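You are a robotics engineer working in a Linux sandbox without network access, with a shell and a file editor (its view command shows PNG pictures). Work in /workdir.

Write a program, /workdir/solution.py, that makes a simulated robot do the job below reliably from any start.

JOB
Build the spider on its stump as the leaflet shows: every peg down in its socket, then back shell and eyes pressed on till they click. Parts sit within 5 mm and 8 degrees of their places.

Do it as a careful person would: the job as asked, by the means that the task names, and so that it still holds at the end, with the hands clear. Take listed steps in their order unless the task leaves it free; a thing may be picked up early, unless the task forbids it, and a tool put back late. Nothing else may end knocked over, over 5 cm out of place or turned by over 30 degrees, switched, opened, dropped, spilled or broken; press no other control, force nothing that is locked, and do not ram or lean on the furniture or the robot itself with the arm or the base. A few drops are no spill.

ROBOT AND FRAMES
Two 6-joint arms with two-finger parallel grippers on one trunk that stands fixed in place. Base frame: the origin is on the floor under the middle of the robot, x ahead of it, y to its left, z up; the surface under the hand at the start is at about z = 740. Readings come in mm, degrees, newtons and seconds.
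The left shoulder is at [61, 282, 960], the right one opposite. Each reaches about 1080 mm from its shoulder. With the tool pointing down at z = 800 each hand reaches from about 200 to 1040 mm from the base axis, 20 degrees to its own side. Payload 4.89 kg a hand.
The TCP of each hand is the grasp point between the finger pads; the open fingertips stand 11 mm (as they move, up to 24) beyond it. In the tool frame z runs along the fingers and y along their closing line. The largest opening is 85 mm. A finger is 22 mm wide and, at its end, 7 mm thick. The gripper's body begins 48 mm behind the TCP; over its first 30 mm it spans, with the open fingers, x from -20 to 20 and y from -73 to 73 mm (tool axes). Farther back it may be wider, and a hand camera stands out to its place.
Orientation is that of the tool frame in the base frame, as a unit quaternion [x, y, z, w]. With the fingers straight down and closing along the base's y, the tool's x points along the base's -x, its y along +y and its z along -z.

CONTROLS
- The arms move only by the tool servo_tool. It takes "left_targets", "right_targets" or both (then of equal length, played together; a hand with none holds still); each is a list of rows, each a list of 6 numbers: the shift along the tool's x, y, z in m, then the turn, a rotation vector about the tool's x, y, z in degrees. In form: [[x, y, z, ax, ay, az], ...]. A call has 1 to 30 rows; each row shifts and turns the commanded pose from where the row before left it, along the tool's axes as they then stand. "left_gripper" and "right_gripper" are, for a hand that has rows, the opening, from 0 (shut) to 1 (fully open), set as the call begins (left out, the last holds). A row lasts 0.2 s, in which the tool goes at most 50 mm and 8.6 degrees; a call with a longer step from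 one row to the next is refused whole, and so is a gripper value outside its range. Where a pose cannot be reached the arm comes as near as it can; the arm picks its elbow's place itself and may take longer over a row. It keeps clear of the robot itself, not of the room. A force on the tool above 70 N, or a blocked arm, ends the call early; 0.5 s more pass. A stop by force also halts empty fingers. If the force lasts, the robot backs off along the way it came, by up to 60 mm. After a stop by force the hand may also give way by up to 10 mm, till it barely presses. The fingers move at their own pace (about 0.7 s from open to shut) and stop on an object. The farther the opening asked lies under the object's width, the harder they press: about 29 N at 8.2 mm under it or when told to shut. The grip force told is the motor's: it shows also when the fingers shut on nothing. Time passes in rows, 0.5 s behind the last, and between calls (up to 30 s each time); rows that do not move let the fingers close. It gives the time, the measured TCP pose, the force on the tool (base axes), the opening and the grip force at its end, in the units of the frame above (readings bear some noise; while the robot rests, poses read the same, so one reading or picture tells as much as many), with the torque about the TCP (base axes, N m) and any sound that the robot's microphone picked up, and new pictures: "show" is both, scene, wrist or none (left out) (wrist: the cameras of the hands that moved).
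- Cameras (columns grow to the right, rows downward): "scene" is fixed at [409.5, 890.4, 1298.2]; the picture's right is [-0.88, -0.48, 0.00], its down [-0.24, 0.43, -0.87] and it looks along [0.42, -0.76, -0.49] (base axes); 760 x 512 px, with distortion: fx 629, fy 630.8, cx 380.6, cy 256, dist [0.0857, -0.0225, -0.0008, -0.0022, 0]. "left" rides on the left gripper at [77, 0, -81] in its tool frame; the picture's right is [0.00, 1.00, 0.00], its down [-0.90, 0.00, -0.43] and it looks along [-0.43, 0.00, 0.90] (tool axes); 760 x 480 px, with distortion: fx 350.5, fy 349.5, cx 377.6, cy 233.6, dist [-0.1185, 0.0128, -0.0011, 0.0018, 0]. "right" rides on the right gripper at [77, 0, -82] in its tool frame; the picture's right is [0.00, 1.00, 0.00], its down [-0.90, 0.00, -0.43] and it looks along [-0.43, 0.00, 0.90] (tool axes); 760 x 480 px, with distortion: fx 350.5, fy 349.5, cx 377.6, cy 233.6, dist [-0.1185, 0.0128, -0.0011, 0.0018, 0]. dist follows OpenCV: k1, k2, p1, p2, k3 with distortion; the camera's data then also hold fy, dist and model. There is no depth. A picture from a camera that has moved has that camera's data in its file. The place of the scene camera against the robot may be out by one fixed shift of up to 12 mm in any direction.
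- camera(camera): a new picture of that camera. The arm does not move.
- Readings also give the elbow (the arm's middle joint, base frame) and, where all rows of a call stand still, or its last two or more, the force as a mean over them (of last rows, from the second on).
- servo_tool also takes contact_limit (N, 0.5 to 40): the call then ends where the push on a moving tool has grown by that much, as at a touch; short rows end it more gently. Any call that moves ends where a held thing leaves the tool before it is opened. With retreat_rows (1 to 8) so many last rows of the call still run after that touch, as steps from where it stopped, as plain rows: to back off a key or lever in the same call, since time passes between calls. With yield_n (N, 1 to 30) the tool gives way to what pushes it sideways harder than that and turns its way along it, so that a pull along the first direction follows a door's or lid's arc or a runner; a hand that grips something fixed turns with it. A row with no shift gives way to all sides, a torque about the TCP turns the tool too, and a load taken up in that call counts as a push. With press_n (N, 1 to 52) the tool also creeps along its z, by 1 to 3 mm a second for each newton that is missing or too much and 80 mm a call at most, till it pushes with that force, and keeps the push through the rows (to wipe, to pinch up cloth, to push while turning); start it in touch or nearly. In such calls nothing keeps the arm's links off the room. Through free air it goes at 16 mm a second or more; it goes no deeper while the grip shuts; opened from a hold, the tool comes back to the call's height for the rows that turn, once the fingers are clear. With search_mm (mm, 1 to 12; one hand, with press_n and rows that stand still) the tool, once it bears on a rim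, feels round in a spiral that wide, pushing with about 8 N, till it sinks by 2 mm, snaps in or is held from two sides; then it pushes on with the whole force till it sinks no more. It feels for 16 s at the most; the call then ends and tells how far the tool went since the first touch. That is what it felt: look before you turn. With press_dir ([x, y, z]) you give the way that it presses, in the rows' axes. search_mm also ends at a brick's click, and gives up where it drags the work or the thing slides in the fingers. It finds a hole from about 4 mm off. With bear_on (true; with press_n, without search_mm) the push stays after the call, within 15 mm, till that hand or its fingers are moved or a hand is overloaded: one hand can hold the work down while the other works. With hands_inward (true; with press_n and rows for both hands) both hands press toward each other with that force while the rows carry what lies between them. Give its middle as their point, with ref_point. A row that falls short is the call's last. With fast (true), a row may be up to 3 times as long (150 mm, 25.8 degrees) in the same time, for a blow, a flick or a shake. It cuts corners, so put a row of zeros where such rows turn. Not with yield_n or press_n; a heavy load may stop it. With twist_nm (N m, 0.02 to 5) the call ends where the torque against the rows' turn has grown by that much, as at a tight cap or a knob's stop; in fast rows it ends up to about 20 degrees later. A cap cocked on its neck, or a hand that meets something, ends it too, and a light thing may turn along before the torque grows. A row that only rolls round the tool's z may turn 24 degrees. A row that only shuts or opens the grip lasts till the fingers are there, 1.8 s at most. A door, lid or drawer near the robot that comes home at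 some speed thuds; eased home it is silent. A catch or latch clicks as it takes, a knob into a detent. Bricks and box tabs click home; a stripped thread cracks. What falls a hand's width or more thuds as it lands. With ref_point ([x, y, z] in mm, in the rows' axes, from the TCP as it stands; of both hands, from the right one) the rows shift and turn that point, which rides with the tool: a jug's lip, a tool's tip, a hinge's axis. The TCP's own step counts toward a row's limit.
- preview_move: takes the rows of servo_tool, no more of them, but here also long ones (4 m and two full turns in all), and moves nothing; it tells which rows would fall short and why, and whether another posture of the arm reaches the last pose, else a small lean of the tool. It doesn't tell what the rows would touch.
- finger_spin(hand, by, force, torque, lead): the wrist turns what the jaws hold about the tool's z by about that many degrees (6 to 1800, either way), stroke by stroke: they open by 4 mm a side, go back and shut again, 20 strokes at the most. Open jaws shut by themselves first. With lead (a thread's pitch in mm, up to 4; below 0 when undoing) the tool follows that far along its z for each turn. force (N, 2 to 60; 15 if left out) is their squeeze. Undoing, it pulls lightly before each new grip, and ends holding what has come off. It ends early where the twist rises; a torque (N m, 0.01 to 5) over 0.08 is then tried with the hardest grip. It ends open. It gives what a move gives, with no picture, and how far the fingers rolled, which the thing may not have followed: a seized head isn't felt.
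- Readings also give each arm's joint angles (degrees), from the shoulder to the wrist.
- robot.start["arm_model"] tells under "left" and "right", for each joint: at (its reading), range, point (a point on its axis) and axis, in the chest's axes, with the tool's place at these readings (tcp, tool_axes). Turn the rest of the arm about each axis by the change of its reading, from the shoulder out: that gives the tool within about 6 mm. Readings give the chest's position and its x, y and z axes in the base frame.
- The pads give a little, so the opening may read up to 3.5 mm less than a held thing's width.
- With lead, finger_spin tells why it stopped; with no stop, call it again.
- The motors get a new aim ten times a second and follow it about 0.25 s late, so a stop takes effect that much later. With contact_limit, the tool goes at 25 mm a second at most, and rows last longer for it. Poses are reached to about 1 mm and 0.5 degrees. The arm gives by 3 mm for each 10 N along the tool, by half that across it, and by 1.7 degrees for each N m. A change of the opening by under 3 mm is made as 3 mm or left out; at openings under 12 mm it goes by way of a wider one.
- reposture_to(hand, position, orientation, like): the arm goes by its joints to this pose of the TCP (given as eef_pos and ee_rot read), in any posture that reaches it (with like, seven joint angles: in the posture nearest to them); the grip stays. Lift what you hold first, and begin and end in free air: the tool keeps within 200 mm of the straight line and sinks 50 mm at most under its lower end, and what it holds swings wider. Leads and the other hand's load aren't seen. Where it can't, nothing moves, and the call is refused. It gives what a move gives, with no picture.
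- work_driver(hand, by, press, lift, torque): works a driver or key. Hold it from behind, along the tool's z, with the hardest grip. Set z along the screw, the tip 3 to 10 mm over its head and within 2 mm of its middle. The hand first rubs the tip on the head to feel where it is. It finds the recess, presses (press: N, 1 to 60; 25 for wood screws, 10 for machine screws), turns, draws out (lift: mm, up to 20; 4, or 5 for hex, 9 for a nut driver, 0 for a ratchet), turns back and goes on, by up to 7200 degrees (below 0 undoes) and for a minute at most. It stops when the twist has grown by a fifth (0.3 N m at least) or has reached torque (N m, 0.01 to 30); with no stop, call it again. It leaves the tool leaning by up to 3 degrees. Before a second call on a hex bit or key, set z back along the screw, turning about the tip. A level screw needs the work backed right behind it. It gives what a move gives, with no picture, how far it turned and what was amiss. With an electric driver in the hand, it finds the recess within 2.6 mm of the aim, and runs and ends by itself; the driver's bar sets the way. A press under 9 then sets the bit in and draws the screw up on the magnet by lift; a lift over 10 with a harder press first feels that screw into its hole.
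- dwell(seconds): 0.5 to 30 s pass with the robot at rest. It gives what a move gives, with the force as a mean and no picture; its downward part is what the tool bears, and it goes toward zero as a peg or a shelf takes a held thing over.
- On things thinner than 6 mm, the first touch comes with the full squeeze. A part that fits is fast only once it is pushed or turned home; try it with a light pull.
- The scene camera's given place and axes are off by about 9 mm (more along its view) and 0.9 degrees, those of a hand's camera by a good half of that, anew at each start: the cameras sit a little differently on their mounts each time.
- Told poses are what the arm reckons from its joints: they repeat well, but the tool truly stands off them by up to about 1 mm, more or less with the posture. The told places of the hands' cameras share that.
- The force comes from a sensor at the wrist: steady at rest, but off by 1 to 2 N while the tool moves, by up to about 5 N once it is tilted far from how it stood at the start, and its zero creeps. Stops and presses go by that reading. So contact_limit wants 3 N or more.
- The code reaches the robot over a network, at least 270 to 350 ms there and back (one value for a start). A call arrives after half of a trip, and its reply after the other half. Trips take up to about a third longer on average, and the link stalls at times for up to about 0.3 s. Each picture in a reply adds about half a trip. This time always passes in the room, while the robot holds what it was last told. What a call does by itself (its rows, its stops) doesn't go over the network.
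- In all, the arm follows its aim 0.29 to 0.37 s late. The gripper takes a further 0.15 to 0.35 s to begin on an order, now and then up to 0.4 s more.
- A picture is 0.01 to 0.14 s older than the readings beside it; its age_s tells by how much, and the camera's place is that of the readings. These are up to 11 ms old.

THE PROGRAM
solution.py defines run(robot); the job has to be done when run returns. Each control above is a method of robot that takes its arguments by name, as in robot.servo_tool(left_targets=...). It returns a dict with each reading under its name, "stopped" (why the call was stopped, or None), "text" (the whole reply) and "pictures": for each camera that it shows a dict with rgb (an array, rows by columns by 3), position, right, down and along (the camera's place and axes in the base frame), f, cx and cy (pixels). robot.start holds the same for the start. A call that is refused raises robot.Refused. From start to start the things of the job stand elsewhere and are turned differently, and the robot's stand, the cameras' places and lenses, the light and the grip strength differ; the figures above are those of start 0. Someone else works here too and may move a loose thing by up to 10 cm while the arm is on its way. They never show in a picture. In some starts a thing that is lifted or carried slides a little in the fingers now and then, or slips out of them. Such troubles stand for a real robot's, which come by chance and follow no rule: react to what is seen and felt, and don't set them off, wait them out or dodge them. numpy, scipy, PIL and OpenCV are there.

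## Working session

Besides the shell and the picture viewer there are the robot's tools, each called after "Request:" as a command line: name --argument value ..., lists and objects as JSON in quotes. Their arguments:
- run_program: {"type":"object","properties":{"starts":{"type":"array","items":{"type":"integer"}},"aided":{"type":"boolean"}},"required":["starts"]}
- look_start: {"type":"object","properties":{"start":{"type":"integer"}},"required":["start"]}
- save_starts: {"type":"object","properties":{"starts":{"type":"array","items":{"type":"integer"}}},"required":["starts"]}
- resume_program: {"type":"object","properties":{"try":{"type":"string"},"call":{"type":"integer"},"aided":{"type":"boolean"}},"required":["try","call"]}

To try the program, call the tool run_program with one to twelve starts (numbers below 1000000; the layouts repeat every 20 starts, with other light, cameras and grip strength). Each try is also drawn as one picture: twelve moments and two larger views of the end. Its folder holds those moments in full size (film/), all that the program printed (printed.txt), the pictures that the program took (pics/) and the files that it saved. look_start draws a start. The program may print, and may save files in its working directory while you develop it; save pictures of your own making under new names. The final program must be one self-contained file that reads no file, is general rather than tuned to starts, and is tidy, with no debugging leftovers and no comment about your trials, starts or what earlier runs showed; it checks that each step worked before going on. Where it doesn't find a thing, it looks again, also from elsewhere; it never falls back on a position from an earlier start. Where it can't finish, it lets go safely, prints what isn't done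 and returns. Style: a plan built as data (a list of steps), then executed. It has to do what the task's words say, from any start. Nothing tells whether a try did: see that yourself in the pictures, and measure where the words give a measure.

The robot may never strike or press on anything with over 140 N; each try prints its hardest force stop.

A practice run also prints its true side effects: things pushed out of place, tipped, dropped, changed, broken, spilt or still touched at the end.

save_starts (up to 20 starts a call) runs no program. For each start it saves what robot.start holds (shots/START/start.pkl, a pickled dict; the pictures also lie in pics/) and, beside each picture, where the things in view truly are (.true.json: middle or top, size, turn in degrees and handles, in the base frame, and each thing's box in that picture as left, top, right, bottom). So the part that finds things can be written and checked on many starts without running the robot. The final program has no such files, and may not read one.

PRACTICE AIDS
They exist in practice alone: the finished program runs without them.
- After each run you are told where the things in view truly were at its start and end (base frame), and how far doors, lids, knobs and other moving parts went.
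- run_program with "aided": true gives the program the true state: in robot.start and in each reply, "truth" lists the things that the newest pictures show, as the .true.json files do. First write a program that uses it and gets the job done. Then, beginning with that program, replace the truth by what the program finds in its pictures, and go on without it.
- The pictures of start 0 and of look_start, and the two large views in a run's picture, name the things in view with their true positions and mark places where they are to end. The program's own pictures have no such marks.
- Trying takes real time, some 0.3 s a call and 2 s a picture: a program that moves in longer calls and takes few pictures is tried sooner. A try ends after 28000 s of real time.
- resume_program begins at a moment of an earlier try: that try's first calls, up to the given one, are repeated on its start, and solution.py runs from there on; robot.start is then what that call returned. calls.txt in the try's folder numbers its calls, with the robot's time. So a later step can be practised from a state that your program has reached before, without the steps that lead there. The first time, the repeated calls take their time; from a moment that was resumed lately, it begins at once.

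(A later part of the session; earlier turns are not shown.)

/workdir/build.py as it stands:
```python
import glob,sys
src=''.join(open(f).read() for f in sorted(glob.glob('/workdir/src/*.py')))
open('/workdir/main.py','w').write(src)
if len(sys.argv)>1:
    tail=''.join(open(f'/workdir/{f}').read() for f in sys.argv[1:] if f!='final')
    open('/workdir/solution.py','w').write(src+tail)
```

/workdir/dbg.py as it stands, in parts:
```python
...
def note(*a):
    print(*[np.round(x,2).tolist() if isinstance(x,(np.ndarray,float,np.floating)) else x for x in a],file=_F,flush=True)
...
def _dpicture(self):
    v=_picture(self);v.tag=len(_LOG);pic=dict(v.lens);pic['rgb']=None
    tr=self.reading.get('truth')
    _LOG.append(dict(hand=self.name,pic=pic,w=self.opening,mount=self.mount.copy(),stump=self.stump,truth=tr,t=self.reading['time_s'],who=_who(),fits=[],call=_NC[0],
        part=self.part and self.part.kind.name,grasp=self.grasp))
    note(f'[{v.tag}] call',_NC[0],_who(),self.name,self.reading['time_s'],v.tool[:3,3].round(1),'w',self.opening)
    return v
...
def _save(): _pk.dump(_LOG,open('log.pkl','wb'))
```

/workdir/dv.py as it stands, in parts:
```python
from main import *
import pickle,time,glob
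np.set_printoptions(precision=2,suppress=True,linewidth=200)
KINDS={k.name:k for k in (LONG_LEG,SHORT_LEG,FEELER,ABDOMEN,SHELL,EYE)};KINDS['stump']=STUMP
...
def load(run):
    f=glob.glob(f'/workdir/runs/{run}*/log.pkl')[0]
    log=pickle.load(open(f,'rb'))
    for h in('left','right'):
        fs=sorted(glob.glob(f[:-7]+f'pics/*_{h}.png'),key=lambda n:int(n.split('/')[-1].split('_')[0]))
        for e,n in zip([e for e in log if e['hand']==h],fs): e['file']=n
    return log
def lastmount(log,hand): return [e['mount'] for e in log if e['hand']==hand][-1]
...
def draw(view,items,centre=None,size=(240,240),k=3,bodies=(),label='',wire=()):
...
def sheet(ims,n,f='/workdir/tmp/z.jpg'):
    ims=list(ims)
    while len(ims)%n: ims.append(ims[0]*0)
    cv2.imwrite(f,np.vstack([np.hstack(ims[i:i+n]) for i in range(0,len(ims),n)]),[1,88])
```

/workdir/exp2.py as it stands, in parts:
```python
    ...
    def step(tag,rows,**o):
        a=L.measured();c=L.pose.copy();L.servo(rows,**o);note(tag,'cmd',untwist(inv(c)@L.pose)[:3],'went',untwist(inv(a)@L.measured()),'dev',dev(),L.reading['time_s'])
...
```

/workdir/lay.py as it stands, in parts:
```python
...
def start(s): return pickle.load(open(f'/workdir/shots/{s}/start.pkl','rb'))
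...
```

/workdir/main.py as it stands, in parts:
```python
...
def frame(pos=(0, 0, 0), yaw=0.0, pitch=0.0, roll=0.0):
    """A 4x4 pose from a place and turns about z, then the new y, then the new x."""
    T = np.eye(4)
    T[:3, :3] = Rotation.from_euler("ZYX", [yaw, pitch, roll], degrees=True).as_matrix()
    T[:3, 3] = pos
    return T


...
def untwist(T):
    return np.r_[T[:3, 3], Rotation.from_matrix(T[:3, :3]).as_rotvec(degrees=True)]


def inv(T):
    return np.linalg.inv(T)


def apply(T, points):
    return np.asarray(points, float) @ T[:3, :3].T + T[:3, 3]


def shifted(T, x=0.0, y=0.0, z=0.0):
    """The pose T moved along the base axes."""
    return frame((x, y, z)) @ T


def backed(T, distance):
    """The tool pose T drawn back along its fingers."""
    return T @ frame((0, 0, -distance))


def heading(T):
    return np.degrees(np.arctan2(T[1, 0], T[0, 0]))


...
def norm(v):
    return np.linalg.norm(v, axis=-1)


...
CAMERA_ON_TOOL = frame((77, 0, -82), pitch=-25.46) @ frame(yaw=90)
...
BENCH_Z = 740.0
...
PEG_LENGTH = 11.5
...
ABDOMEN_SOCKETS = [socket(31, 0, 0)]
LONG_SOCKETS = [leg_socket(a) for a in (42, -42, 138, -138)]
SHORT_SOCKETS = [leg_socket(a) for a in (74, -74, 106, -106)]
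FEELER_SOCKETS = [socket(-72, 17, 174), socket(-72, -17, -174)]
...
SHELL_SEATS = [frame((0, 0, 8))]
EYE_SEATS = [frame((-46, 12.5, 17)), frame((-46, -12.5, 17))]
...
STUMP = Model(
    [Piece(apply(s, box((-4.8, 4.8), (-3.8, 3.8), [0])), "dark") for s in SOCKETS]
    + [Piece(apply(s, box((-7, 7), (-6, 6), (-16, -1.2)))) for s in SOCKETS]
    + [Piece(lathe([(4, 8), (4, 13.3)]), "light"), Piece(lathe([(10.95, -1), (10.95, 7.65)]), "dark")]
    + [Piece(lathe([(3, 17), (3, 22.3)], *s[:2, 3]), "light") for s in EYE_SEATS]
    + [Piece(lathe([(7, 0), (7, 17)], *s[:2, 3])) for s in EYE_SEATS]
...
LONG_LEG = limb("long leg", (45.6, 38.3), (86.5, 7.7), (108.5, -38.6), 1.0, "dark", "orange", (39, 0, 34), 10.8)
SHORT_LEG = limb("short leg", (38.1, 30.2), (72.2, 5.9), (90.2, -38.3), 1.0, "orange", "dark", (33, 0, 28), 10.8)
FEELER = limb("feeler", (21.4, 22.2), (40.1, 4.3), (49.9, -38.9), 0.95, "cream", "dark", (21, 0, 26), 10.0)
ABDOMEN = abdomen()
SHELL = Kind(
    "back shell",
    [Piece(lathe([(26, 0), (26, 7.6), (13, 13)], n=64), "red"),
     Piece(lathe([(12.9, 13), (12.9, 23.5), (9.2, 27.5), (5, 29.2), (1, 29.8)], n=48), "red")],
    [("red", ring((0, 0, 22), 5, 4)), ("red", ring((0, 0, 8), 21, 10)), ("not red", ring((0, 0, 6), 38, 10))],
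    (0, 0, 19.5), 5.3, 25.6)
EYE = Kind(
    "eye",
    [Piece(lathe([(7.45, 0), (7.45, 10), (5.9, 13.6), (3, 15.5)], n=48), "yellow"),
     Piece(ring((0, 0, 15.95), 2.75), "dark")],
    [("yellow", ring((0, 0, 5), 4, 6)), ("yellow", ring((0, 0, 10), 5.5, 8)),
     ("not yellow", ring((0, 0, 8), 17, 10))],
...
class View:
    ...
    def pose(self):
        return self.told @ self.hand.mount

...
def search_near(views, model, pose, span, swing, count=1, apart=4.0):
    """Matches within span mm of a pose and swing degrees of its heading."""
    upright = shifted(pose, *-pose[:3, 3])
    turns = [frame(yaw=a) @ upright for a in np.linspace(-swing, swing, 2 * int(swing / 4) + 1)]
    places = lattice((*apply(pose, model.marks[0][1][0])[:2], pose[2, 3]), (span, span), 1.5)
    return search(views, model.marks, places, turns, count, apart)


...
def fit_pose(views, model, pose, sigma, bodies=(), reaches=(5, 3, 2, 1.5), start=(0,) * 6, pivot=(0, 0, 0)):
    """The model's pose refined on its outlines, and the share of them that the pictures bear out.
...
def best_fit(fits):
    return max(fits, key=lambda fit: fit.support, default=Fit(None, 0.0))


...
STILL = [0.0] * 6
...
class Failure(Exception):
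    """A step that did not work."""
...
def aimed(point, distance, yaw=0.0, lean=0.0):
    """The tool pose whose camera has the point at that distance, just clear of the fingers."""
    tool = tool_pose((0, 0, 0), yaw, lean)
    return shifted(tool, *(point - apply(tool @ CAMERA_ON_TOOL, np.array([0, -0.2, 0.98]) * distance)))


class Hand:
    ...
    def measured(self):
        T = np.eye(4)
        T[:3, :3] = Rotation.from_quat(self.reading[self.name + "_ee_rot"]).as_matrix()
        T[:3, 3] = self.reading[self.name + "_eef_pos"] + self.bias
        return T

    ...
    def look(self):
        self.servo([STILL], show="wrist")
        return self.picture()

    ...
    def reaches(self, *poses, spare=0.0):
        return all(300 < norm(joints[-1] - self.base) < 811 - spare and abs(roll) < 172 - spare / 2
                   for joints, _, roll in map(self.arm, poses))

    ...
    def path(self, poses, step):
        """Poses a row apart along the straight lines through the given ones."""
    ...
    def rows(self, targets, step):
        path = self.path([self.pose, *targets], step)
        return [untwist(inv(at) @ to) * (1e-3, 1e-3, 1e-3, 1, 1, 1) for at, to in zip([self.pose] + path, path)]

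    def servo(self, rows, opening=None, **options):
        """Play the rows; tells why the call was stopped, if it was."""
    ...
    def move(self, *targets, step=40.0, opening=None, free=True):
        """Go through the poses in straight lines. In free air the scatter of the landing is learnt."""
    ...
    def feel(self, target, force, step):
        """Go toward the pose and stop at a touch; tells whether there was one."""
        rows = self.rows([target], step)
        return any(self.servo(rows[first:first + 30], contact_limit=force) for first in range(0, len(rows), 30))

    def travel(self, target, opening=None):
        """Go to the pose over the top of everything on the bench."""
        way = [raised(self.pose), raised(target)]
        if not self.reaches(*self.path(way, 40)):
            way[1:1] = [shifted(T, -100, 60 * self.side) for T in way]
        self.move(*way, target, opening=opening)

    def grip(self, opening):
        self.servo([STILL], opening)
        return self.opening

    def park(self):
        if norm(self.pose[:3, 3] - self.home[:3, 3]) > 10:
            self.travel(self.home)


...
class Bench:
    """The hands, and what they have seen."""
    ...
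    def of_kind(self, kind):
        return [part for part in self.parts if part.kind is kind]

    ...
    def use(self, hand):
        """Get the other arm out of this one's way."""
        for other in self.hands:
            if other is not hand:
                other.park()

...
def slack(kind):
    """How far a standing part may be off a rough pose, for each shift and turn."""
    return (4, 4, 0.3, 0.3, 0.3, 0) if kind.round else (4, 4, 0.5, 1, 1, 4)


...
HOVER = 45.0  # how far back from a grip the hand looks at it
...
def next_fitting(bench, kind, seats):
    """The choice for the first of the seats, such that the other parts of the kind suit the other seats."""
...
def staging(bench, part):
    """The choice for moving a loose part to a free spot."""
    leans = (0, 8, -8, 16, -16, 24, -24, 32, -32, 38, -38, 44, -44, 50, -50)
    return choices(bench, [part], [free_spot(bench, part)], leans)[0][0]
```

```bash
cd /workdir && cat > src/h_act.py <<'E'


# ---------------------------------------------------------------- seeing a part again

SEEN = 0.5  # the share of its outline that must be borne out for a part to count as seen
CLOSE_REACHES = (8, 5, 3, 2, 1.5)


def locate(bench, views, part, span):
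    """Look for a part within span mm of where it was; tells whether it was seen."""
    kind, bodies = part.kind, bench.bodies(part.pose, part)
    matches = search_near(views, kind, part.pose, span, 0 if kind.round else 8, 3, 8.0)
    guesses = [part.pose] + [pose for _, pose in matches if all(
        norm(other.core - apply(pose, kind.hold)) > 10 for other in bench.of_kind(kind) if other is not part)]
    fit = best_fit(fit_pose(views, kind, pose, slack(kind), bodies, CLOSE_REACHES) for pose in guesses)
    if fit.support > SEEN:
        part.pose = fit.pose
    return fit.support > SEEN


def seated(bench, views, part, seat):
    """Whether the pictures show a part down on a seat; its pose becomes what they show."""
    kind, bodies = part.kind, bench.bodies(seat, part)
    if kind.round:
        guesses, room = [shifted(seat, z=z) for z in (0, 5)], (1, 1, 1, 1, 1, 0)
    else:
        guesses, room = [seat @ frame((0, 0, z), pitch=1 + 0.55 * z) for z in (0, 6, PEG_LENGTH)], (1, 1, 1.5, 2, 2, 2)
    fit = best_fit(fit_pose(views, kind, pose, room, bodies) for pose in guesses)
    off = untwist(inv(seat) @ fit.pose)
    if fit.support > SEEN:
        part.pose = fit.pose
    return fit.support > SEEN and norm(off[:3]) < 3 and norm(off[3:]) < 5


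# ---------------------------------------------------------------- taking a part

def take(bench, choose):
    """Pick up the part of a choice, choosing anew if it has been moved; gives the choice."""
    for _ in range(5):
        choice = choose()
        hand, part = choice.hand, choice.part
        if hand is None:
            raise Failure(f"no hand can get at the {part.kind.name}")
        bench.use(hand)
        part.pose = expected = part.pose @ frame(yaw=choice.spin - heading(part.pose)) if part.kind.round else part.pose
        hand.travel(backed(part.pose @ choice.grasp, HOVER), part.kind.width + 14)
        view = hand.look()
        if not (locate(bench, [view], part, 8) or locate(bench, [view], part, 130)):
            seek(bench, hand, part)
        if norm(part.pose[:3, 3] - expected[:3, 3]) < 6 and grip_part(bench, hand, part, choice.grasp):
            return choice
        if part.kind.round:
            part.pose = frame(part.pose[:3, 3])
    raise Failure(f"the {part.kind.name} could not be taken")


def seek(bench, hand, part):
    """Look for a part from higher up and from other sides."""
    for yaw, lean in ((0, 10), (0, 30), (70, 10), (-70, 10)):
        tool = aimed(part.core, 300, yaw, lean)
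        if hand.reaches(tool):
            hand.travel(tool, 85)
            if locate(bench, [hand.look()], part, 150):
                return
    raise Failure(f"the {part.kind.name} is not to be seen")


def grip_part(bench, hand, part, grasp):
    """Go down round the part, grip it and lift it; tells whether that worked."""
    kind, tool = part.kind, part.pose @ grasp
    hand.move(backed(tool, 25))
    if not hand.feel(tool, 6, 8) and abs(hand.grip(0) - kind.width) < 2.5:
        view = hand.look()
        fit = fit_pose([view], kind, part.pose, np.multiply(slack(kind), 0.4), bench.bodies(part.pose, part))
        if fit.support > SEEN:
            hand.part, hand.grasp = part, inv(fit.pose) @ view.tool
            hand.move(shifted(hand.pose, z=18), step=5)
            return True
    hand.grip(kind.width + 14)
    hand.move(backed(hand.pose, HOVER), step=15)
    return False


def release(hand):
    """Open the fingers and draw them back."""
    part, hand.part = hand.part, None
    part.pose = hand.pose @ inv(hand.grasp)
    hand.grip(part.kind.width + 7)
    hand.move(backed(hand.pose, HOVER), step=12)


# ---------------------------------------------------------------- fitting a part

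DEPTHS = (11.0, 9.9, 8.8, 7.0, 4.5, 2.0, -0.6)  # heights of a peg's shoulder over its socket, step by step
AIMS = [(0, 0), (0, 0), (0.7, 0), (-0.7, 0), (0, 0.7), (0, -0.7), (0.8, 0.7), (-0.8, -0.7), (-0.8, 0.7), (0.8, -0.7)]


def sight(bench, hand, goal):
    """Hold the part over its goal, see both in one picture and give the tool pose that joins them."""
    part, kind = hand.part, hand.part.kind
    seat = inv(bench.stump.pose) @ goal
    eye = (hand.grasp @ CAMERA_ON_TOOL)[:3, 3]
    ahead = 15 if kind.round else -12 + 28.5 * eye[0] / (eye[2] + PEG_LENGTH)  # a peg shows against the grey plate
    hand.travel(hand.stump @ seat @ frame((ahead, 0, 40)) @ hand.grasp)
    view = hand.look()
    held = view.tool @ inv(hand.grasp)
    room = (0.5, 0.3, 0.5, 0.3, 1, 0) if kind.round else (0.5, 0.3, 0.5, 0.5, 1.5, 0.5)
    fit = fit_pose([view], kind, held, room, bench.bodies(held, part), pivot=kind.hold)
    if fit.support < SEEN or abs(hand.opening - kind.width) > 3:
        raise Failure(f"the {kind.name} has slipped")
    part.pose, hand.grasp = fit.pose, inv(fit.pose) @ view.tool
    stump = fit_pose([view], STUMP, hand.stump, (0.6, 0.6, 0.2, 0.05, 0.05, 0.3), bench.bodies(goal, bench.stump),
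                     (3, 2, 1.5))
    return stump.pose @ seat


def probe(bench, hand, seat):
    """Lower a peg into its socket by small steps, since a few newtons turn the part in the fingers."""
    tool = seat @ frame((0.25, 0, 0)) @ hand.grasp
    hand.move(shifted(tool, z=20), shifted(tool, z=13.5), step=8)
    hand.servo([STILL] * 4)
    rest = hand.force
    for height in DEPTHS:
        hand.servo(hand.rows([shifted(tool, z=height)], 5) + [STILL] * 3)
        if (hand.force - rest)[2] > 2.2:
            break
    return height < 3 and seated(bench, [hand.look()], hand.part, seat)


def press(bench, hand, seat):
    """Set a cap on its stud and press, harder and harder, till it clicks."""
    tool, clicks = seat @ hand.grasp, hand.clicks
    hand.move(shifted(tool, z=20), shifted(tool, z=8), step=8)
    hand.feel(shifted(tool, z=-2), 4, 1)
    if hand.clicks == clicks and hand.measured()[2, 3] - tool[2, 3] > 3.8:
        return False
    for force in (12, 18, 24, 30, 36):
        if hand.clicks == clicks:
            hand.servo([STILL] * 3, press_n=force, press_dir=list(-hand.pose[2, :3]))
    return hand.clicks > clicks


def place(bench, hand, goal):
    """Bring the held part home on its goal and let go; tells whether it is seen to sit there."""
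    part = hand.part
    for aim in AIMS:
        seat = sight(bench, hand, goal)
        if (press if part.kind.round else probe)(bench, hand, seat @ frame((*aim, 0))):
            release(hand)
            return seated(bench, [hand.look()], part, seat)
        hand.move(shifted(hand.pose, z=16), step=5)
    raise Failure(f"the {part.kind.name} would not go on")


def set_down(bench, hand, spot):
    part, tool = hand.part, spot @ hand.grasp
    hand.travel(shifted(tool, z=25))
    hand.feel(shifted(tool, z=-6), 4, 2)
    release(hand)
    locate(bench, [hand.look()], part, 12)
    part.pose = frame((*part.pose[:2, 3], BENCH_Z))
E
cat > src/i_run.py <<'E'


# ---------------------------------------------------------------- the plan

def stage(bench, part):
    choice = take(bench, lambda: staging(bench, part))
    set_down(bench, choice.hand, choice.goal)


def clear(bench):
    """Move the loose parts that lie where the limbs will stand, or too close to them to be taken later."""
    spider = [apply(bench.stump.pose @ seat, kind.cloud) for kind, seats in SEATS.items() for seat in seats]
    for part in bench.of_kind(SHELL) + bench.of_kind(EYE):
        if norm(np.vstack(spider)[:, :2] - part.pose[:2, 3]).min() < 28 + part.kind.width:
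            stage(bench, part)


def fit(bench, kind):
    """Fill every seat of a kind with a part."""
    for _ in range(len(SEATS[kind]) + 3):
        empty = [seat for seat in SEATS[kind] if all(part.seat is not seat for part in bench.parts)]
        if not empty:
            return
        choice = next_fitting(bench, kind, empty)
        if choice.hand is None and kind.round:
            stage(bench, choice.part)
            continue
        choice = take(bench, lambda: next_fitting(bench, kind, empty))
        if place(bench, choice.hand, choice.goal):
            choice.part.seat = empty[0]
    raise Failure(f"a {kind.name} would not sit")


def check(bench):
    """Look at the spider from three sides and fit anew whatever does not sit right."""
    hand = bench.hands[int(bench.stump.pose[1, 3] < 40)]
    bench.use(hand)
    views = []
    for yaw, lean in ((0, 10), (80, 10), (-80, 10), (0, 30)):
        tool = aimed(bench.stump.pose[:3, 3], 260, yaw, lean)
        if hand.reaches(tool):
            hand.travel(tool, 85)
            views.append(hand.look())
    for part in bench.parts:
        if part.seat is not None and not seated(bench, views, part, hand.stump @ part.seat):
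            raise Failure(f"a {part.kind.name} does not sit right")


def withdraw(bench):
    for hand in bench.hands:
        hand.park()


SEATS = {ABDOMEN: ABDOMEN_SOCKETS, LONG_LEG: LONG_SOCKETS, SHORT_LEG: SHORT_SOCKETS, FEELER: FEELER_SOCKETS,
         SHELL: SHELL_SEATS, EYE: EYE_SEATS}
PLAN = [
    ("find the stump and the parts", survey),
    ("clear the bench round the stump", clear),
    ("fit the abdomen", fit, ABDOMEN),
    ("fit the long legs", fit, LONG_LEG),
    ("fit the short legs", fit, SHORT_LEG),
    ("fit the feelers", fit, FEELER),
    ("check that every peg is down", check),
    ("press on the back shell", fit, SHELL),
    ("press on the eyes", fit, EYE),
    ("check the whole spider", check),
    ("take the hands away", withdraw),
]


def run(robot):
    bench = Bench(robot)
    for done, (_, step, *arguments) in enumerate(PLAN):
        try:
            step(bench, *arguments)
        except (Failure, robot.Refused) as trouble:
            print(f"Stopped: {trouble}. Not done: " + "; ".join(name for name, *_ in PLAN[done:]))
            return
    print("The spider is built.")
E
cat >> dbg.py <<'E'
_run=run
def run(robot):
    try: _run(robot)
    except BaseException:
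        import traceback;note(traceback.format_exc());print(traceback.format_exc()[-600:])
    finally: _save()
E
python3 build.py dbg.py && python3 -c "import solution"; rm -f dev.txt
```

```text
(no output)
```

Request:
run_program --starts '[10,11,12,17]' --aided true

```text
start 10: the program ran to its end; ended at 219 s after 73 calls; force stops 0; side effects: sp belly is still touched; picture: runs/011_start10/film.png
truly, at the start (base frame, mm): long spider leg middle [832.0, 296.0, 783.0], turned 0.0 degrees; long spider leg middle [832.0, 386.0, 783.0], turned 0.0 degrees; long spider leg middle [832.0, -244.0, 783.0], turned 0.0 degrees; long spider leg middle [832.0, -334.0, 783.0], turned 0.0 degrees; short spider leg middle [823.0, 251.0, 779.0], turned 0.0 degrees; short spider leg middle [823.0, 341.0, 779.0], turned 0.0 degrees; short spider leg middle [823.0, -199.0, 779.0], turned 0.0 degrees; short spider leg middle [823.0, -289.0, 779.0], turned 0.0 degrees; spider feeler middle [803.0, 206.0, 775.0], turned 0.0 degrees; spider feeler middle [803.0, -154.0, 775.0], turned 0.0 degrees; spider abdomen middle [824.0, 456.0, 794.0], turned 0.0 degrees; back shell middle [649.0, -58.0, 755.0], turned -97.0 degrees; spider eye middle [716.0, 20.0, 748.0], turned 87.0 degrees; spider eye middle [903.0, -113.0, 748.0], turned 120.0 degrees
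truly, at the end (base frame, mm): long spider leg middle [832.0, 296.0, 783.0], turned 0.0 degrees; long spider leg middle [832.0, 386.0, 783.0], turned 0.0 degrees; long spider leg middle [832.0, -244.0, 783.0], turned 0.0 degrees; long spider leg middle [832.0, -334.0, 783.0], turned 0.0 degrees; short spider leg middle [823.0, 251.0, 779.0], turned 0.0 degrees; short spider leg middle [823.0, 341.0, 779.0], turned 0.0 degrees; short spider leg middle [823.0, -199.0, 779.0], turned 0.0 degrees; short spider leg middle [823.0, -289.0, 779.0], turned 0.0 degrees; spider feeler middle [803.0, 206.0, 775.0], turned 0.0 degrees; spider feeler middle [803.0, -154.0, 775.0], turned 0.0 degrees; spider abdomen middle [865.0, 26.0, 834.0], turned 0.0 degrees; back shell middle [649.0, -58.0, 755.0], turned -97.0 degrees; spider eye middle [678.0, -230.0, 748.0], turned 87.0 degrees; spider eye middle [903.0, -113.0, 748.0], turned 120.0 degrees; spider leaflet middle [1090.0, 90.0, 873.0], turned -90.0 degrees
Stopped: the abdomen has slipped. Not done: fit the abdomen; fit the long legs; fit the short legs; fit the feelers; check that every peg is down; press on the back shell; press on the eyes; check the whole spider; take the hands away

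start 11: the program ran to its end; ended at 793 s after 329 calls; force stops 0; side effects: none; picture: runs/011_start11/film.png
truly, at the start (base frame, mm): long spider leg middle [832.0, 346.0, 783.0], turned 0.0 degrees; long spider leg middle [832.0, 436.0, 783.0], turned 0.0 degrees; long spider leg middle [832.0, -194.0, 783.0], turned 0.0 degrees; long spider leg middle [832.0, -284.0, 783.0], turned 0.0 degrees; short spider leg middle [823.0, 301.0, 779.0], turned 0.0 degrees; short spider leg middle [823.0, 391.0, 779.0], turned 0.0 degrees; short spider leg middle [823.0, -149.0, 779.0], turned 0.0 degrees; short spider leg middle [823.0, -239.0, 779.0], turned 0.0 degrees; spider feeler middle [803.0, 256.0, 775.0], turned 0.0 degrees; spider feeler middle [803.0, -104.0, 775.0], turned 0.0 degrees; spider abdomen middle [824.0, 506.0, 794.0], turned 0.0 degrees; back shell middle [717.0, 6.0, 755.0], turned -78.0 degrees; spider eye middle [1015.0, -336.0, 748.0], turned 165.0 degrees; spider eye middle [929.0, -227.0, 748.0], turned 26.0 degrees
truly, at the end (base frame, mm): long spider leg middle [886.0, 131.0, 783.0], turned 42.0 degrees; long spider leg middle [886.0, 20.0, 783.0], turned -42.0 degrees; long spider leg middle [764.0, 131.0, 783.0], turned 138.0 degrees; long spider leg middle [764.0, 21.0, 783.0], turned -138.0 degrees; short spider leg middle [845.0, 146.0, 779.0], turned 74.0 degrees; short spider leg middle [805.0, 146.0, 779.0], turned 106.0 degrees; short spider leg middle [805.0, 5.0, 779.0], turned -106.0 degrees; short spider leg middle [845.0, 5.0, 779.0], turned -74.0 degrees; spider feeler middle [730.0, 56.0, 775.0], turned -174.0 degrees; spider feeler middle [730.0, 95.0, 775.0], turned 174.0 degrees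; spider abdomen middle [891.0, 76.0, 792.0], turned 0.0 degrees; back shell middle [825.0, 76.0, 804.0], turned -108.0 degrees; spider eye middle [1015.0, -336.0, 748.0], turned 165.0 degrees; spider eye middle [929.0, -227.0, 748.0], turned 26.0 degrees; spider leaflet middle [1115.0, 136.0, 873.0], turned -80.0 degrees; shipping label middle [765.0, -758.0, 815.0], turned -90.0 degrees
Stopped: the left arm fell short of its goal. Not done: press on the back shell; press on the eyes; check the whole spider; take the hands away

start 12: the program ran to its end; ended at 743 s after 323 calls; force stops 0; side effects: none; picture: runs/011_start12/film.png
truly, at the start (base frame, mm): long spider leg middle [832.0, 296.0, 783.0], turned 0.0 degrees; long spider leg middle [832.0, 386.0, 783.0], turned 0.0 degrees; long spider leg middle [832.0, -244.0, 783.0], turned 0.0 degrees; long spider leg middle [832.0, -334.0, 783.0], turned 0.0 degrees; short spider leg middle [823.0, 251.0, 779.0], turned 0.0 degrees; short spider leg middle [823.0, 341.0, 779.0], turned 0.0 degrees; short spider leg middle [823.0, -199.0, 779.0], turned 0.0 degrees; short spider leg middle [823.0, -289.0, 779.0], turned 0.0 degrees; spider feeler middle [803.0, 206.0, 775.0], turned 0.0 degrees; spider feeler middle [803.0, -154.0, 775.0], turned 0.0 degrees; spider abdomen middle [824.0, 456.0, 794.0], turned 0.0 degrees; back shell middle [907.0, -430.0, 755.0], turned -93.0 degrees; spider eye middle [654.0, -392.0, 748.0], turned 46.0 degrees; spider eye middle [976.0, -144.0, 748.0], turned -114.0 degrees
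truly, at the end (base frame, mm): long spider leg middle [886.0, -29.0, 783.0], turned -42.0 degrees; long spider leg middle [886.0, 81.0, 783.0], turned 42.0 degrees; long spider leg middle [764.0, 81.0, 783.0], turned 138.0 degrees; long spider leg middle [764.0, -30.0, 783.0], turned -138.0 degrees; short spider leg middle [805.0, 96.0, 779.0], turned 106.0 degrees; short spider leg middle [845.0, 96.0, 779.0], turned 74.0 degrees; short spider leg middle [805.0, -45.0, 779.0], turned -106.0 degrees; short spider leg middle [845.0, -45.0, 779.0], turned -74.0 degrees; spider feeler middle [730.0, 6.0, 775.0], turned -174.0 degrees; spider feeler middle [730.0, 45.0, 775.0], turned 174.0 degrees; spider abdomen middle [891.0, 26.0, 793.0], turned 0.0 degrees; back shell middle [825.0, 26.0, 804.0], turned -94.0 degrees; spider eye middle [654.0, -392.0, 748.0], turned 46.0 degrees; spider eye middle [976.0, -144.0, 748.0], turned -114.0 degrees; spider leaflet middle [1095.0, 115.0, 873.0], turned -75.0 degrees
Stopped: the right arm fell short of its goal. Not done: press on the back shell; press on the eyes; check the whole spider; take the hands away

start 17: the program ran to its end; ended at 837 s after 347 calls; force stops 0; side effects: none; picture: runs/011_start17/film.png
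truly, at the start (base frame, mm): long spider leg middle [832.0, 246.0, 783.0], turned 0.0 degrees; long spider leg middle [832.0, 336.0, 783.0], turned 0.0 degrees; long spider leg middle [832.0, -294.0, 783.0], turned 0.0 degrees; long spider leg middle [832.0, -384.0, 783.0], turned 0.0 degrees; short spider leg middle [823.0, 201.0, 779.0], turned 0.0 degrees; short spider leg middle [823.0, 291.0, 779.0], turned 0.0 degrees; short spider leg middle [823.0, -249.0, 779.0], turned 0.0 degrees; short spider leg middle [823.0, -339.0, 779.0], turned 0.0 degrees; spider feeler middle [803.0, 156.0, 775.0], turned 0.0 degrees; spider feeler middle [803.0, -204.0, 775.0], turned 0.0 degrees; spider abdomen middle [824.0, 406.0, 794.0], turned 0.0 degrees; back shell middle [1087.0, -224.0, 755.0], turned -157.0 degrees; spider eye middle [808.0, -150.0, 748.0], turned 103.0 degrees; spider eye middle [834.0, -446.0, 748.0], turned 36.0 degrees
truly, at the end (base frame, mm): long spider leg middle [764.0, -80.0, 783.0], turned -137.0 degrees; long spider leg middle [886.0, 31.0, 783.0], turned 42.0 degrees; long spider leg middle [764.0, 30.0, 783.0], turned 138.0 degrees; long spider leg middle [886.0, -79.0, 783.0], turned -42.0 degrees; short spider leg middle [805.0, 46.0, 779.0], turned 106.0 degrees; short spider leg middle [845.0, 46.0, 779.0], turned 74.0 degrees; short spider leg middle [845.0, -95.0, 779.0], turned -74.0 degrees; short spider leg middle [805.0, -95.0, 779.0], turned -106.0 degrees; spider feeler middle [730.0, -44.0, 775.0], turned -174.0 degrees; spider feeler middle [730.0, -5.0, 775.0], turned 174.0 degrees; spider abdomen middle [891.0, -24.0, 792.0], turned 0.0 degrees; back shell middle [825.0, -24.0, 804.0], turned 159.0 degrees; spider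 eye middle [681.0, -280.0, 748.0], turned 58.0 degrees; spider eye middle [834.0, -446.0, 748.0], turned 36.0 degrees; spider leaflet middle [1050.0, 93.0, 873.0], turned -87.0 degrees
Stopped: the right arm fell short of its goal. Not done: press on the back shell; press on the eyes; check the whole spider; take the hands away
```

```bash
cd /workdir; tail -22 runs/011_start12/dev.txt | cut -c1-330; echo; tail -12 runs/011_start10/dev.txt | cut -c1-250; echo;  grep -A28 -m1 'sight<place' runs/011_start12/dev.txt | cut -c1-200
```

```text
   fit seated<check short leg [80, 81, 82] d [0.19, -1.6, -5.75, 0.4, -1.66, 0.97] s 0.53 at [831.8, -2.8, 788.0]
   fit seated<check feeler [80, 81, 82] d [0.31, -0.2, 0.16, -0.16, -0.1, -0.34] s 0.82 at [752.9, 9.1, 782.4]
   fit seated<check feeler [80, 81, 82] d [0.74, 0.02, -5.14, 0.46, -2.64, -0.46] s 0.85 at [752.9, 8.8, 783.1]
   fit seated<check feeler [80, 81, 82] d [1.71, -0.2, -3.64, 1.84, -1.47, -0.66] s 0.52 at [752.0, 9.0, 789.9]
   fit seated<check feeler [80, 81, 82] d [0.33, 0.05, 0.18, 0.25, 0.06, -0.04] s 0.77 at [752.9, 42.9, 782.4]
   fit seated<check feeler [80, 81, 82] d [0.74, 0.18, -5.01, 0.39, -2.49, -0.04] s 0.75 at [752.8, 42.7, 783.2]
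   fit seated<check feeler [80, 81, 82] d [-0.34, 1.09, -0.25, -0.34, -2.71, -0.41] s 0.45 at [753.5, 41.8, 793.6]
[83] call 309 take<fit right 712.2 [906.7, -430.8, 822.3] w 40.0
   fit locate<take back shell [83] d [0.68, 0.25, 0.19, 0.0, -0.07, 0.0] s 0.67 at [907.3, -430.0, 740.2]
   fit locate<take back shell [83] d [4.17, 2.25, 0.2, 0.0, -0.07, 0.0] s 0.67 at [907.3, -430.0, 740.2]
   fit locate<take back shell [83] d [-3.62, -1.35, 0.18, 0.0, -0.07, 0.0] s 0.67 at [907.3, -430.0, 740.2]
   fit locate<take back shell [83] d [0.32, 4.38, -0.0, -0.0, -0.01, -0.0] s 0.13 at [909.4, -433.9, 740.0]
[84] call 313 grip_part<take right 718.3 [907.3, -430.0, 777.7] w 25.5
   fit grip_part<take back shell [84] d [-0.11, -0.23, 0.02, -0.0, 0.0, 0.0] s 0.78 at [907.2, -430.2, 740.2]
[85] call 316 sight<place right 727.9 [841.0, 25.8, 869.1] w 25.5
   fit sight<place back shell [85] d [-0.21, 0.02, 0.36, -0.01, -0.01, -0.0] s 0.81 at [840.7, 25.7, 832.1]
   fit sight<place stump [85] d [-0.04, 0.04, 0.01, -0.0, -0.0, 0.02] s 0.81 at [825.2, 26.0, 782.3]
      press<place [825.9, 26.1, 836.3] [0.7, -0.3, 0.4] 25.5
   ! call 318 733.9 press<place ['stopped in row 11 (right hand): the force on the tool changed by as much as'] [825.7, 26.3, 828.9] [0.5, -0.2, 1.1] 25.5
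      press<place [825.9, 26.4, 828.7] [-2.3, -1.3, 13.1] 25.5
      press<place [825.9, 26.5, 828.6] [-3.8, -2.1, 18.1] 25.5
   ! call 321 738.3 press<place ['heard: snap'] [825.3, 26.3, 827.4] [-6.1, -3.3, 21.7] 25.5

   fit locate<take abdomen [27] d [-1.03, 5.33, 0.01, -0.23, 0.28, 0.91] s 0.45 at [790.0, 455.3, 782.8]
[28] call 63 grip_part<take left 196.8 [829.8, 456.2, 803.7] w 47.6
   fit grip_part<take abdomen [28] d [0.01, -0.09, 0.25, 0.03, -0.32, -0.03] s 0.72 at [789.9, 456.2, 783.4]
[29] call 66 sight<place left 205.0 [869.3, 26.8, 843.4] w 47.6
   fit sight<place abdomen [29] d [-0.32, 0.06, 0.27, 0.12, 0.25, -0.05] s 0.72 at [829.1, 26.8, 823.4]
   fit sight<place stump [29] d [-0.22, 0.06, 0.1, -0.0, -0.01, -0.0] s 0.97 at [824.5, 26.1, 783.1]
      probe<place [895.2, 26.2, 816.6] [0.0, 0.7, -0.4] 47.3
      probe<place [895.1, 26.1, 816.6] [0.0, 0.8, -0.5] 47.3
      probe<place [895.0, 26.6, 814.8] [0.4, 0.9, 0.0] 47.3
      probe<place [895.0, 26.6, 814.5] [1.3, 0.6, 2.2] 47.3
[30] call 73 sight<place left 218.9 [870.7, 26.2, 843.6] w 47.3
   fit sight<place abdomen [30] d [0.73, 0.65, -0.38, 0.29, -1.15, -0.72] s 0.46 at [831.3, 26.8, 822.9]

[26] call 54 sight<place left 173.9 [870.4, 24.7, 844.9] w 47.6
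   fit sight<place abdomen [26] d [-0.32, -0.08, 0.29, -0.09, 0.37, 0.07] s 0.69 at [830.0, 24.5, 824.1]
   fit sight<place stump [26] d [-0.22, -0.02, 0.01, -0.0, 0.0, 0.0] s 0.97 at [824.0, 24.6, 782.6]
      probe<place [895.2, 24.7, 817.3] [0.5, -0.8, 0.2] 47.6
      probe<place [895.1, 24.7, 817.2] [0.4, -0.7, 0.4] 47.6
      probe<place [895.4, 24.6, 815.3] [0.6, 0.0, 1.1] 47.6
      probe<place [895.2, 24.8, 814.2] [0.4, 0.1, 0.5] 47.6
      probe<place [895.3, 24.9, 813.2] [0.3, -0.3, 0.0] 47.6
      probe<place [895.5, 24.8, 811.1] [0.3, -0.3, 0.7] 47.6
      probe<place [895.2, 24.8, 808.1] [0.0, -0.3, 0.3] 47.6
      probe<place [895.3, 24.9, 806.0] [0.3, -0.4, 0.2] 47.6
      probe<place [895.3, 24.8, 803.9] [1.0, -0.1, 2.5] 47.6
      probe<place [895.3, 24.8, 803.7] [0.8, -0.4, 2.2] 47.6
[27] call 64 probe<place left 191.2 [895.5, 24.6, 803.6] w 47.6
   fit seated<probe abdomen [27] d [0.15, -0.05, 0.46, -0.23, -0.46, 0.06] s 0.74 at [855.1, 24.5, 783.0]
   fit seated<probe abdomen [27] d [0.84, 0.13, 0.71, 0.02, 1.26, 0.58] s 0.18 at [855.8, 24.7, 789.2]
   fit seated<probe abdomen [27] d [-1.96, 0.23, 1.93, 0.05, 1.19, -0.02] s 0.2 at [853.3, 24.8, 796.2]
[28] call 67 place<fit left 196.7 [889.2, 24.8, 847.6] w 54.7
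   fit seated<place abdomen [28] d [0.47, 0.22, 0.86, 0.05, 2.69, -0.02] s 0.84 at [855.4, 24.8, 783.4]
   fit seated<place abdomen [28] d [0.6, 0.23, -4.74, 0.11, -0.27, 0.01] s 0.87 at [855.2, 24.8, 783.8]
   fit seated<place abdomen [28] d [0.17, 0.23, -0.49, -0.19, 1.75, -0.52] s 0.21 at [855.1, 24.8, 793.6]
[29] call 69 take<fit left 203.9 [813.0, 384.0, 864.4] w 24.8
   fit locate<take long leg [29] d [0.12, 0.1, 0.08, 0.09, -0.17, -0.01] s 0.91 at [778.9, 384.5, 782.6]
   fit locate<take long leg [29] d [-3.88, -0.15, 0.06, 0.1, -0.15, -0.01] s 0.91 at [778.9, 384.5, 782.7]
   fit locate<take long leg [29] d [4.74, -0.14, 0.1, 0.09, -0.19, -0.02] s 0.91 at [778.9, 384.5, 782.6]
[30] call 73 grip_part<take left 210.1 [818.4, 385.0, 819.7] w 10.8
   fit grip_part<take long leg [30] d [0.26, 0.23, -0.0, -0.03, 0.02, 0.38] s 0.78 at [779.2, 384.7, 782.6]
[31] call 76 sight<place left 217.6 [856.9, 54.6, 860.5] w 10.8
   fit sight<place long leg [31] d [0.17, -0.03, -0.42, -0.06, -0.4, 0.02] s 0.77 at [827.9, 28.9, 822.6]
```

```bash
cd /workdir && cp solution.py tmp/sol_full.py && cat > solution.py <<'E'
def run(robot):
    S=[[0.]*6]
    def p(t,r): print(t,r['right_eef_pos'],r['right_contact_force'],r['right_width'],[l[:150] for l in r['text'].split('\n') if not l.startswith(('left','right','chest','time'))])
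    p('start',robot.start);print(robot.start.keys())
    p('still',robot.servo_tool(right_targets=S*3))
    p('up5',robot.servo_tool(right_targets=[[0,0,-.005,0,0,0]]+S*3))
    p('up3',robot.servo_tool(right_targets=[[0,0,-.003,0,0,0]]+S*3))
    p('open',robot.servo_tool(right_targets=S,right_gripper=.39))
    p('up30',robot.servo_tool(right_targets=[[0,0,-.03,0,0,0]]+S*3))
E
python3 - <<'E'
from dv import *
l=load('011_start10')
sheet([draw(view(l,k),[(KINDS[f[0]],f[2]) for f in l[k]['fits'][:1]],None,(400,480),1,label=str(k)) for k in (27,28,29,30)],4)
E
```

```text
Traceback (most recent call last):
  File "<stdin>", line 3, in <module>
  File "/workdir/dv.py", line 16, in view
    e=log[k];p=dict(e['pic']);p['rgb']=cv2.imread(e['file'])[:,:,::-1]
                                                  ~^^^^^^^^
KeyError: 'file'
```

Request:
resume_program --try "011_start12" --call 321

```text
start 12: the program ran to its end; ended at 747 s after 5 calls; force stops 0; side effects: none; picture: runs/012_start12/film.png
truly, at the start (base frame, mm): long spider leg middle [832.0, 296.0, 783.0], turned 0.0 degrees; long spider leg middle [832.0, 386.0, 783.0], turned 0.0 degrees; long spider leg middle [832.0, -244.0, 783.0], turned 0.0 degrees; long spider leg middle [832.0, -334.0, 783.0], turned 0.0 degrees; short spider leg middle [823.0, 251.0, 779.0], turned 0.0 degrees; short spider leg middle [823.0, 341.0, 779.0], turned 0.0 degrees; short spider leg middle [823.0, -199.0, 779.0], turned 0.0 degrees; short spider leg middle [823.0, -289.0, 779.0], turned 0.0 degrees; spider feeler middle [803.0, 206.0, 775.0], turned 0.0 degrees; spider feeler middle [803.0, -154.0, 775.0], turned 0.0 degrees; spider abdomen middle [824.0, 456.0, 794.0], turned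 0.0 degrees; back shell middle [907.0, -430.0, 755.0], turned -93.0 degrees; spider eye middle [654.0, -392.0, 748.0], turned 46.0 degrees; spider eye middle [976.0, -144.0, 748.0], turned -114.0 degrees
truly, at the end (base frame, mm): long spider leg middle [886.0, -29.0, 783.0], turned -42.0 degrees; long spider leg middle [886.0, 81.0, 783.0], turned 42.0 degrees; long spider leg middle [764.0, 81.0, 783.0], turned 138.0 degrees; long spider leg middle [764.0, -30.0, 783.0], turned -138.0 degrees; short spider leg middle [805.0, 96.0, 779.0], turned 106.0 degrees; short spider leg middle [845.0, 96.0, 779.0], turned 74.0 degrees; short spider leg middle [805.0, -45.0, 779.0], turned -106.0 degrees; short spider leg middle [845.0, -45.0, 779.0], turned -74.0 degrees; spider feeler middle [730.0, 6.0, 775.0], turned -174.0 degrees; spider feeler middle [730.0, 45.0, 775.0], turned 174.0 degrees; spider abdomen middle [891.0, 26.0, 793.0], turned 0.0 degrees; back shell middle [825.0, 26.0, 804.0], turned -94.0 degrees; spider eye middle [654.0, -392.0, 748.0], turned 46.0 degrees; spider eye middle [976.0, -144.0, 748.0], turned -114.0 degrees; spider leaflet middle [1095.0, 115.0, 873.0], turned -75.0 degrees
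start [824.9, 25.6, 826.9] [-6.1, -3.3, 21.7] 25.5 ['heard: snap']
dict_keys(['stopped', 'text', 'time_s', 'left_eef_pos', 'left_ee_rot', 'left_contact_force', 'left_mean force', 'left_torque', 'left_width', 'left_finger_force', 'left_joint angles', 'left_elbow', 'right_eef_pos', 'right_ee_rot', 'right_contact_force', 'right_mean force', 'right_torque', 'right_width', 'right_finger_force', 'right_joint angles', 'right_elbow', "right joints allow a turn about the tool's z of", 'chest position', 'chest axes', 'heard', 'pictures', 'arm_model'])
still [824.9, 25.6, 826.9] [-6.0, -3.4, 21.7] 25.5 []
up5 [824.9, 25.5, 826.9] [-2.6, -1.7, 13.4] 25.5 []
up3 [824.9, 25.5, 826.9] [-1.7, -1.3, 9.8] 25.5 []
open [824.9, 25.6, 826.9] [0.5, -0.4, 0.4] 33.1 []
up30 [824.9, 25.4, 852.5] [0.6, -0.1, 0.0] 33.1 []
```

View /workdir/tmp/z.jpg

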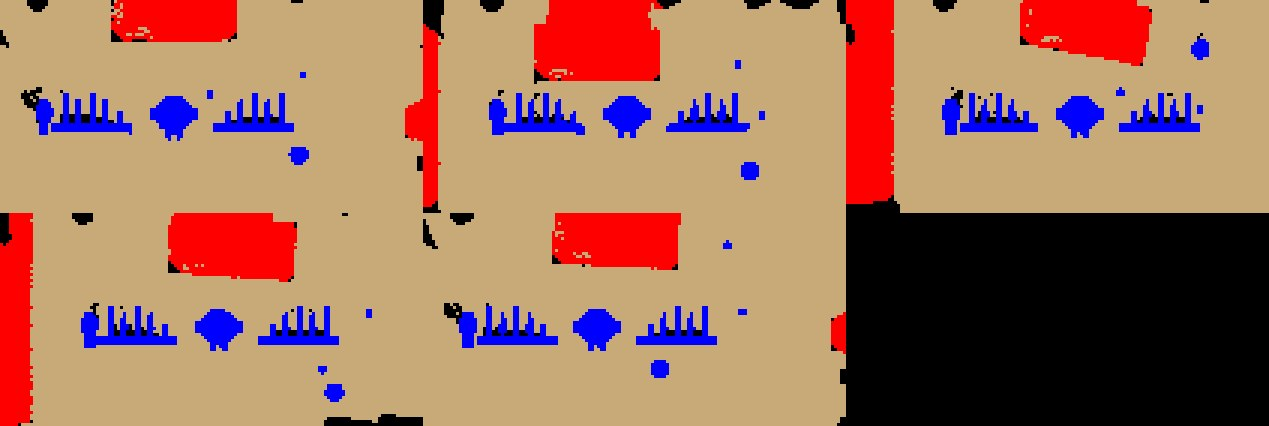

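```bash
cd /workdir && ls runs/011_start10/pics/*.png | wc -l; ls runs/011_start12/pics/*.png | wc -l; ls runs/011_start10/pics/*left.png | tail -5; python3 - <<'E'
p='dbg.py';s=open(p).read()
s=s.replace("pic['rgb']=None","cv2.imwrite(f'v{v.tag}.png',pic['rgb'][:,:,::-1],[16,1]);pic['rgb']=None")
open(p,'w').write(s)
p='dv.py';s=open(p).read()
s=s.replace("    return log","    for k,e in enumerate(log):\n        if os.path.exists(f[:-7]+f'v{k}.png'): e['file']=f[:-7]+f'v{k}.png'\n    return log").replace("import pickle,","import os,pickle,")
open(p,'w').write(s)
E
cat > rep.py <<'E'
import sys,re,glob
for d in sys.argv[1:]:
  for f in sorted(glob.glob(f'/workdir/runs/{d}*/dev.txt')):
    print('==',f.split('/')[-2]);L=open(f).read().split('\n');cur=None;out=[]
    for i,l in enumerate(L):
        m=re.match(r'   fit (\S+) (.*?) \[([\d, ]+)\] d (\[.*?\]) s ([\d.]+)',l)
        if m and m[1].startswith('sight') and m[2]!='stump':
            d=eval(m[4]);n=0
            for q in L[i+1:]:
                if q.startswith('['):break
                n+=q.startswith('      pr')
            out.append(f"{m[2][:2]}{m[3]}:{float(m[5]):.2f}({d[0]:.1f},{d[1]:.1f},{d[2]:.1f},{d[4]:.1f})n{n}")
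    print(' '.join(out))
E
python3 rep.py 011
```

```text
30
85
runs/011_start10/pics/041_left.png
runs/011_start10/pics/083_left.png
runs/011_start10/pics/087_left.png
runs/011_start10/pics/091_left.png
runs/011_start10/pics/099_left.png
== 011_start10
ab29:0.72(-0.3,0.1,0.3,0.2)n4 ab30:0.46(0.7,0.7,-0.4,-1.1)n0
== 011_start11
ab29:0.70(-0.3,0.1,0.3,0.4)n10 lo34:0.76(0.4,-0.0,0.2,0.1)n10 lo39:0.71(0.6,0.0,-0.2,-0.6)n10 lo44:0.83(0.0,0.1,0.1,0.0)n10 lo49:0.70(-0.1,0.1,0.1,0.1)n10 sh54:0.84(-0.0,-0.0,0.3,0.2)n10 sh59:0.93(-0.2,-0.0,0.2,-0.0)n10 sh64:0.78(0.0,-0.2,0.5,0.1)n10 sh69:0.86(0.2,-0.1,-0.3,-0.3)n10 fe74:0.76(-0.2,-0.2,0.2,0.6)n10 fe79:0.73(0.1,-0.3,0.4,0.6)n10 ba88:0.67(-0.1,-0.1,0.3,-0.4)n3
== 011_start12
ab26:0.69(-0.3,-0.1,0.3,0.4)n10 lo31:0.77(0.2,-0.0,-0.4,-0.4)n10 lo36:0.69(0.3,-0.1,-0.1,-0.3)n10 lo41:0.75(0.0,-0.1,0.2,0.1)n10 lo46:0.77(-0.0,0.0,0.1,-0.1)n10 sh51:0.86(-0.1,-0.0,0.2,0.1)n10 sh56:0.84(-0.2,0.0,0.2,0.0)n10 sh61:0.85(-0.2,-0.1,0.5,0.2)n10 sh66:0.86(0.0,-0.1,0.0,0.0)n4 sh67:0.87(-0.1,-0.1,0.2,0.2)n10 fe72:0.81(0.1,-0.0,0.2,0.3)n10 fe77:0.82(0.1,-0.1,0.3,0.5)n10 ba85:0.81(-0.2,0.0,0.4,-0.0)n3
== 011_start17
ab29:0.63(-0.2,0.1,0.2,0.2)n10 lo34:0.79(0.3,0.1,-0.4,-0.5)n10 lo39:0.60(0.2,0.0,0.2,0.1)n10 lo44:0.76(0.1,0.0,0.3,0.2)n10 lo49:0.77(0.1,-0.0,-0.3,-0.5)n10 sh54:0.78(0.1,-0.0,0.2,0.2)n10 sh59:0.87(-0.3,0.0,0.1,-0.1)n10 sh64:0.80(0.1,-0.2,0.2,0.1)n10 sh69:0.83(-0.2,-0.1,0.3,0.1)n10 fe74:0.78(-0.1,-0.1,0.4,0.8)n10 fe79:0.78(0.1,-0.5,0.5,0.6)n10 ba91:0.59(-0.2,-0.0,0.2,-0.0)n1 ba92:0.67(0.0,-0.0,0.3,-0.7)n3
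```

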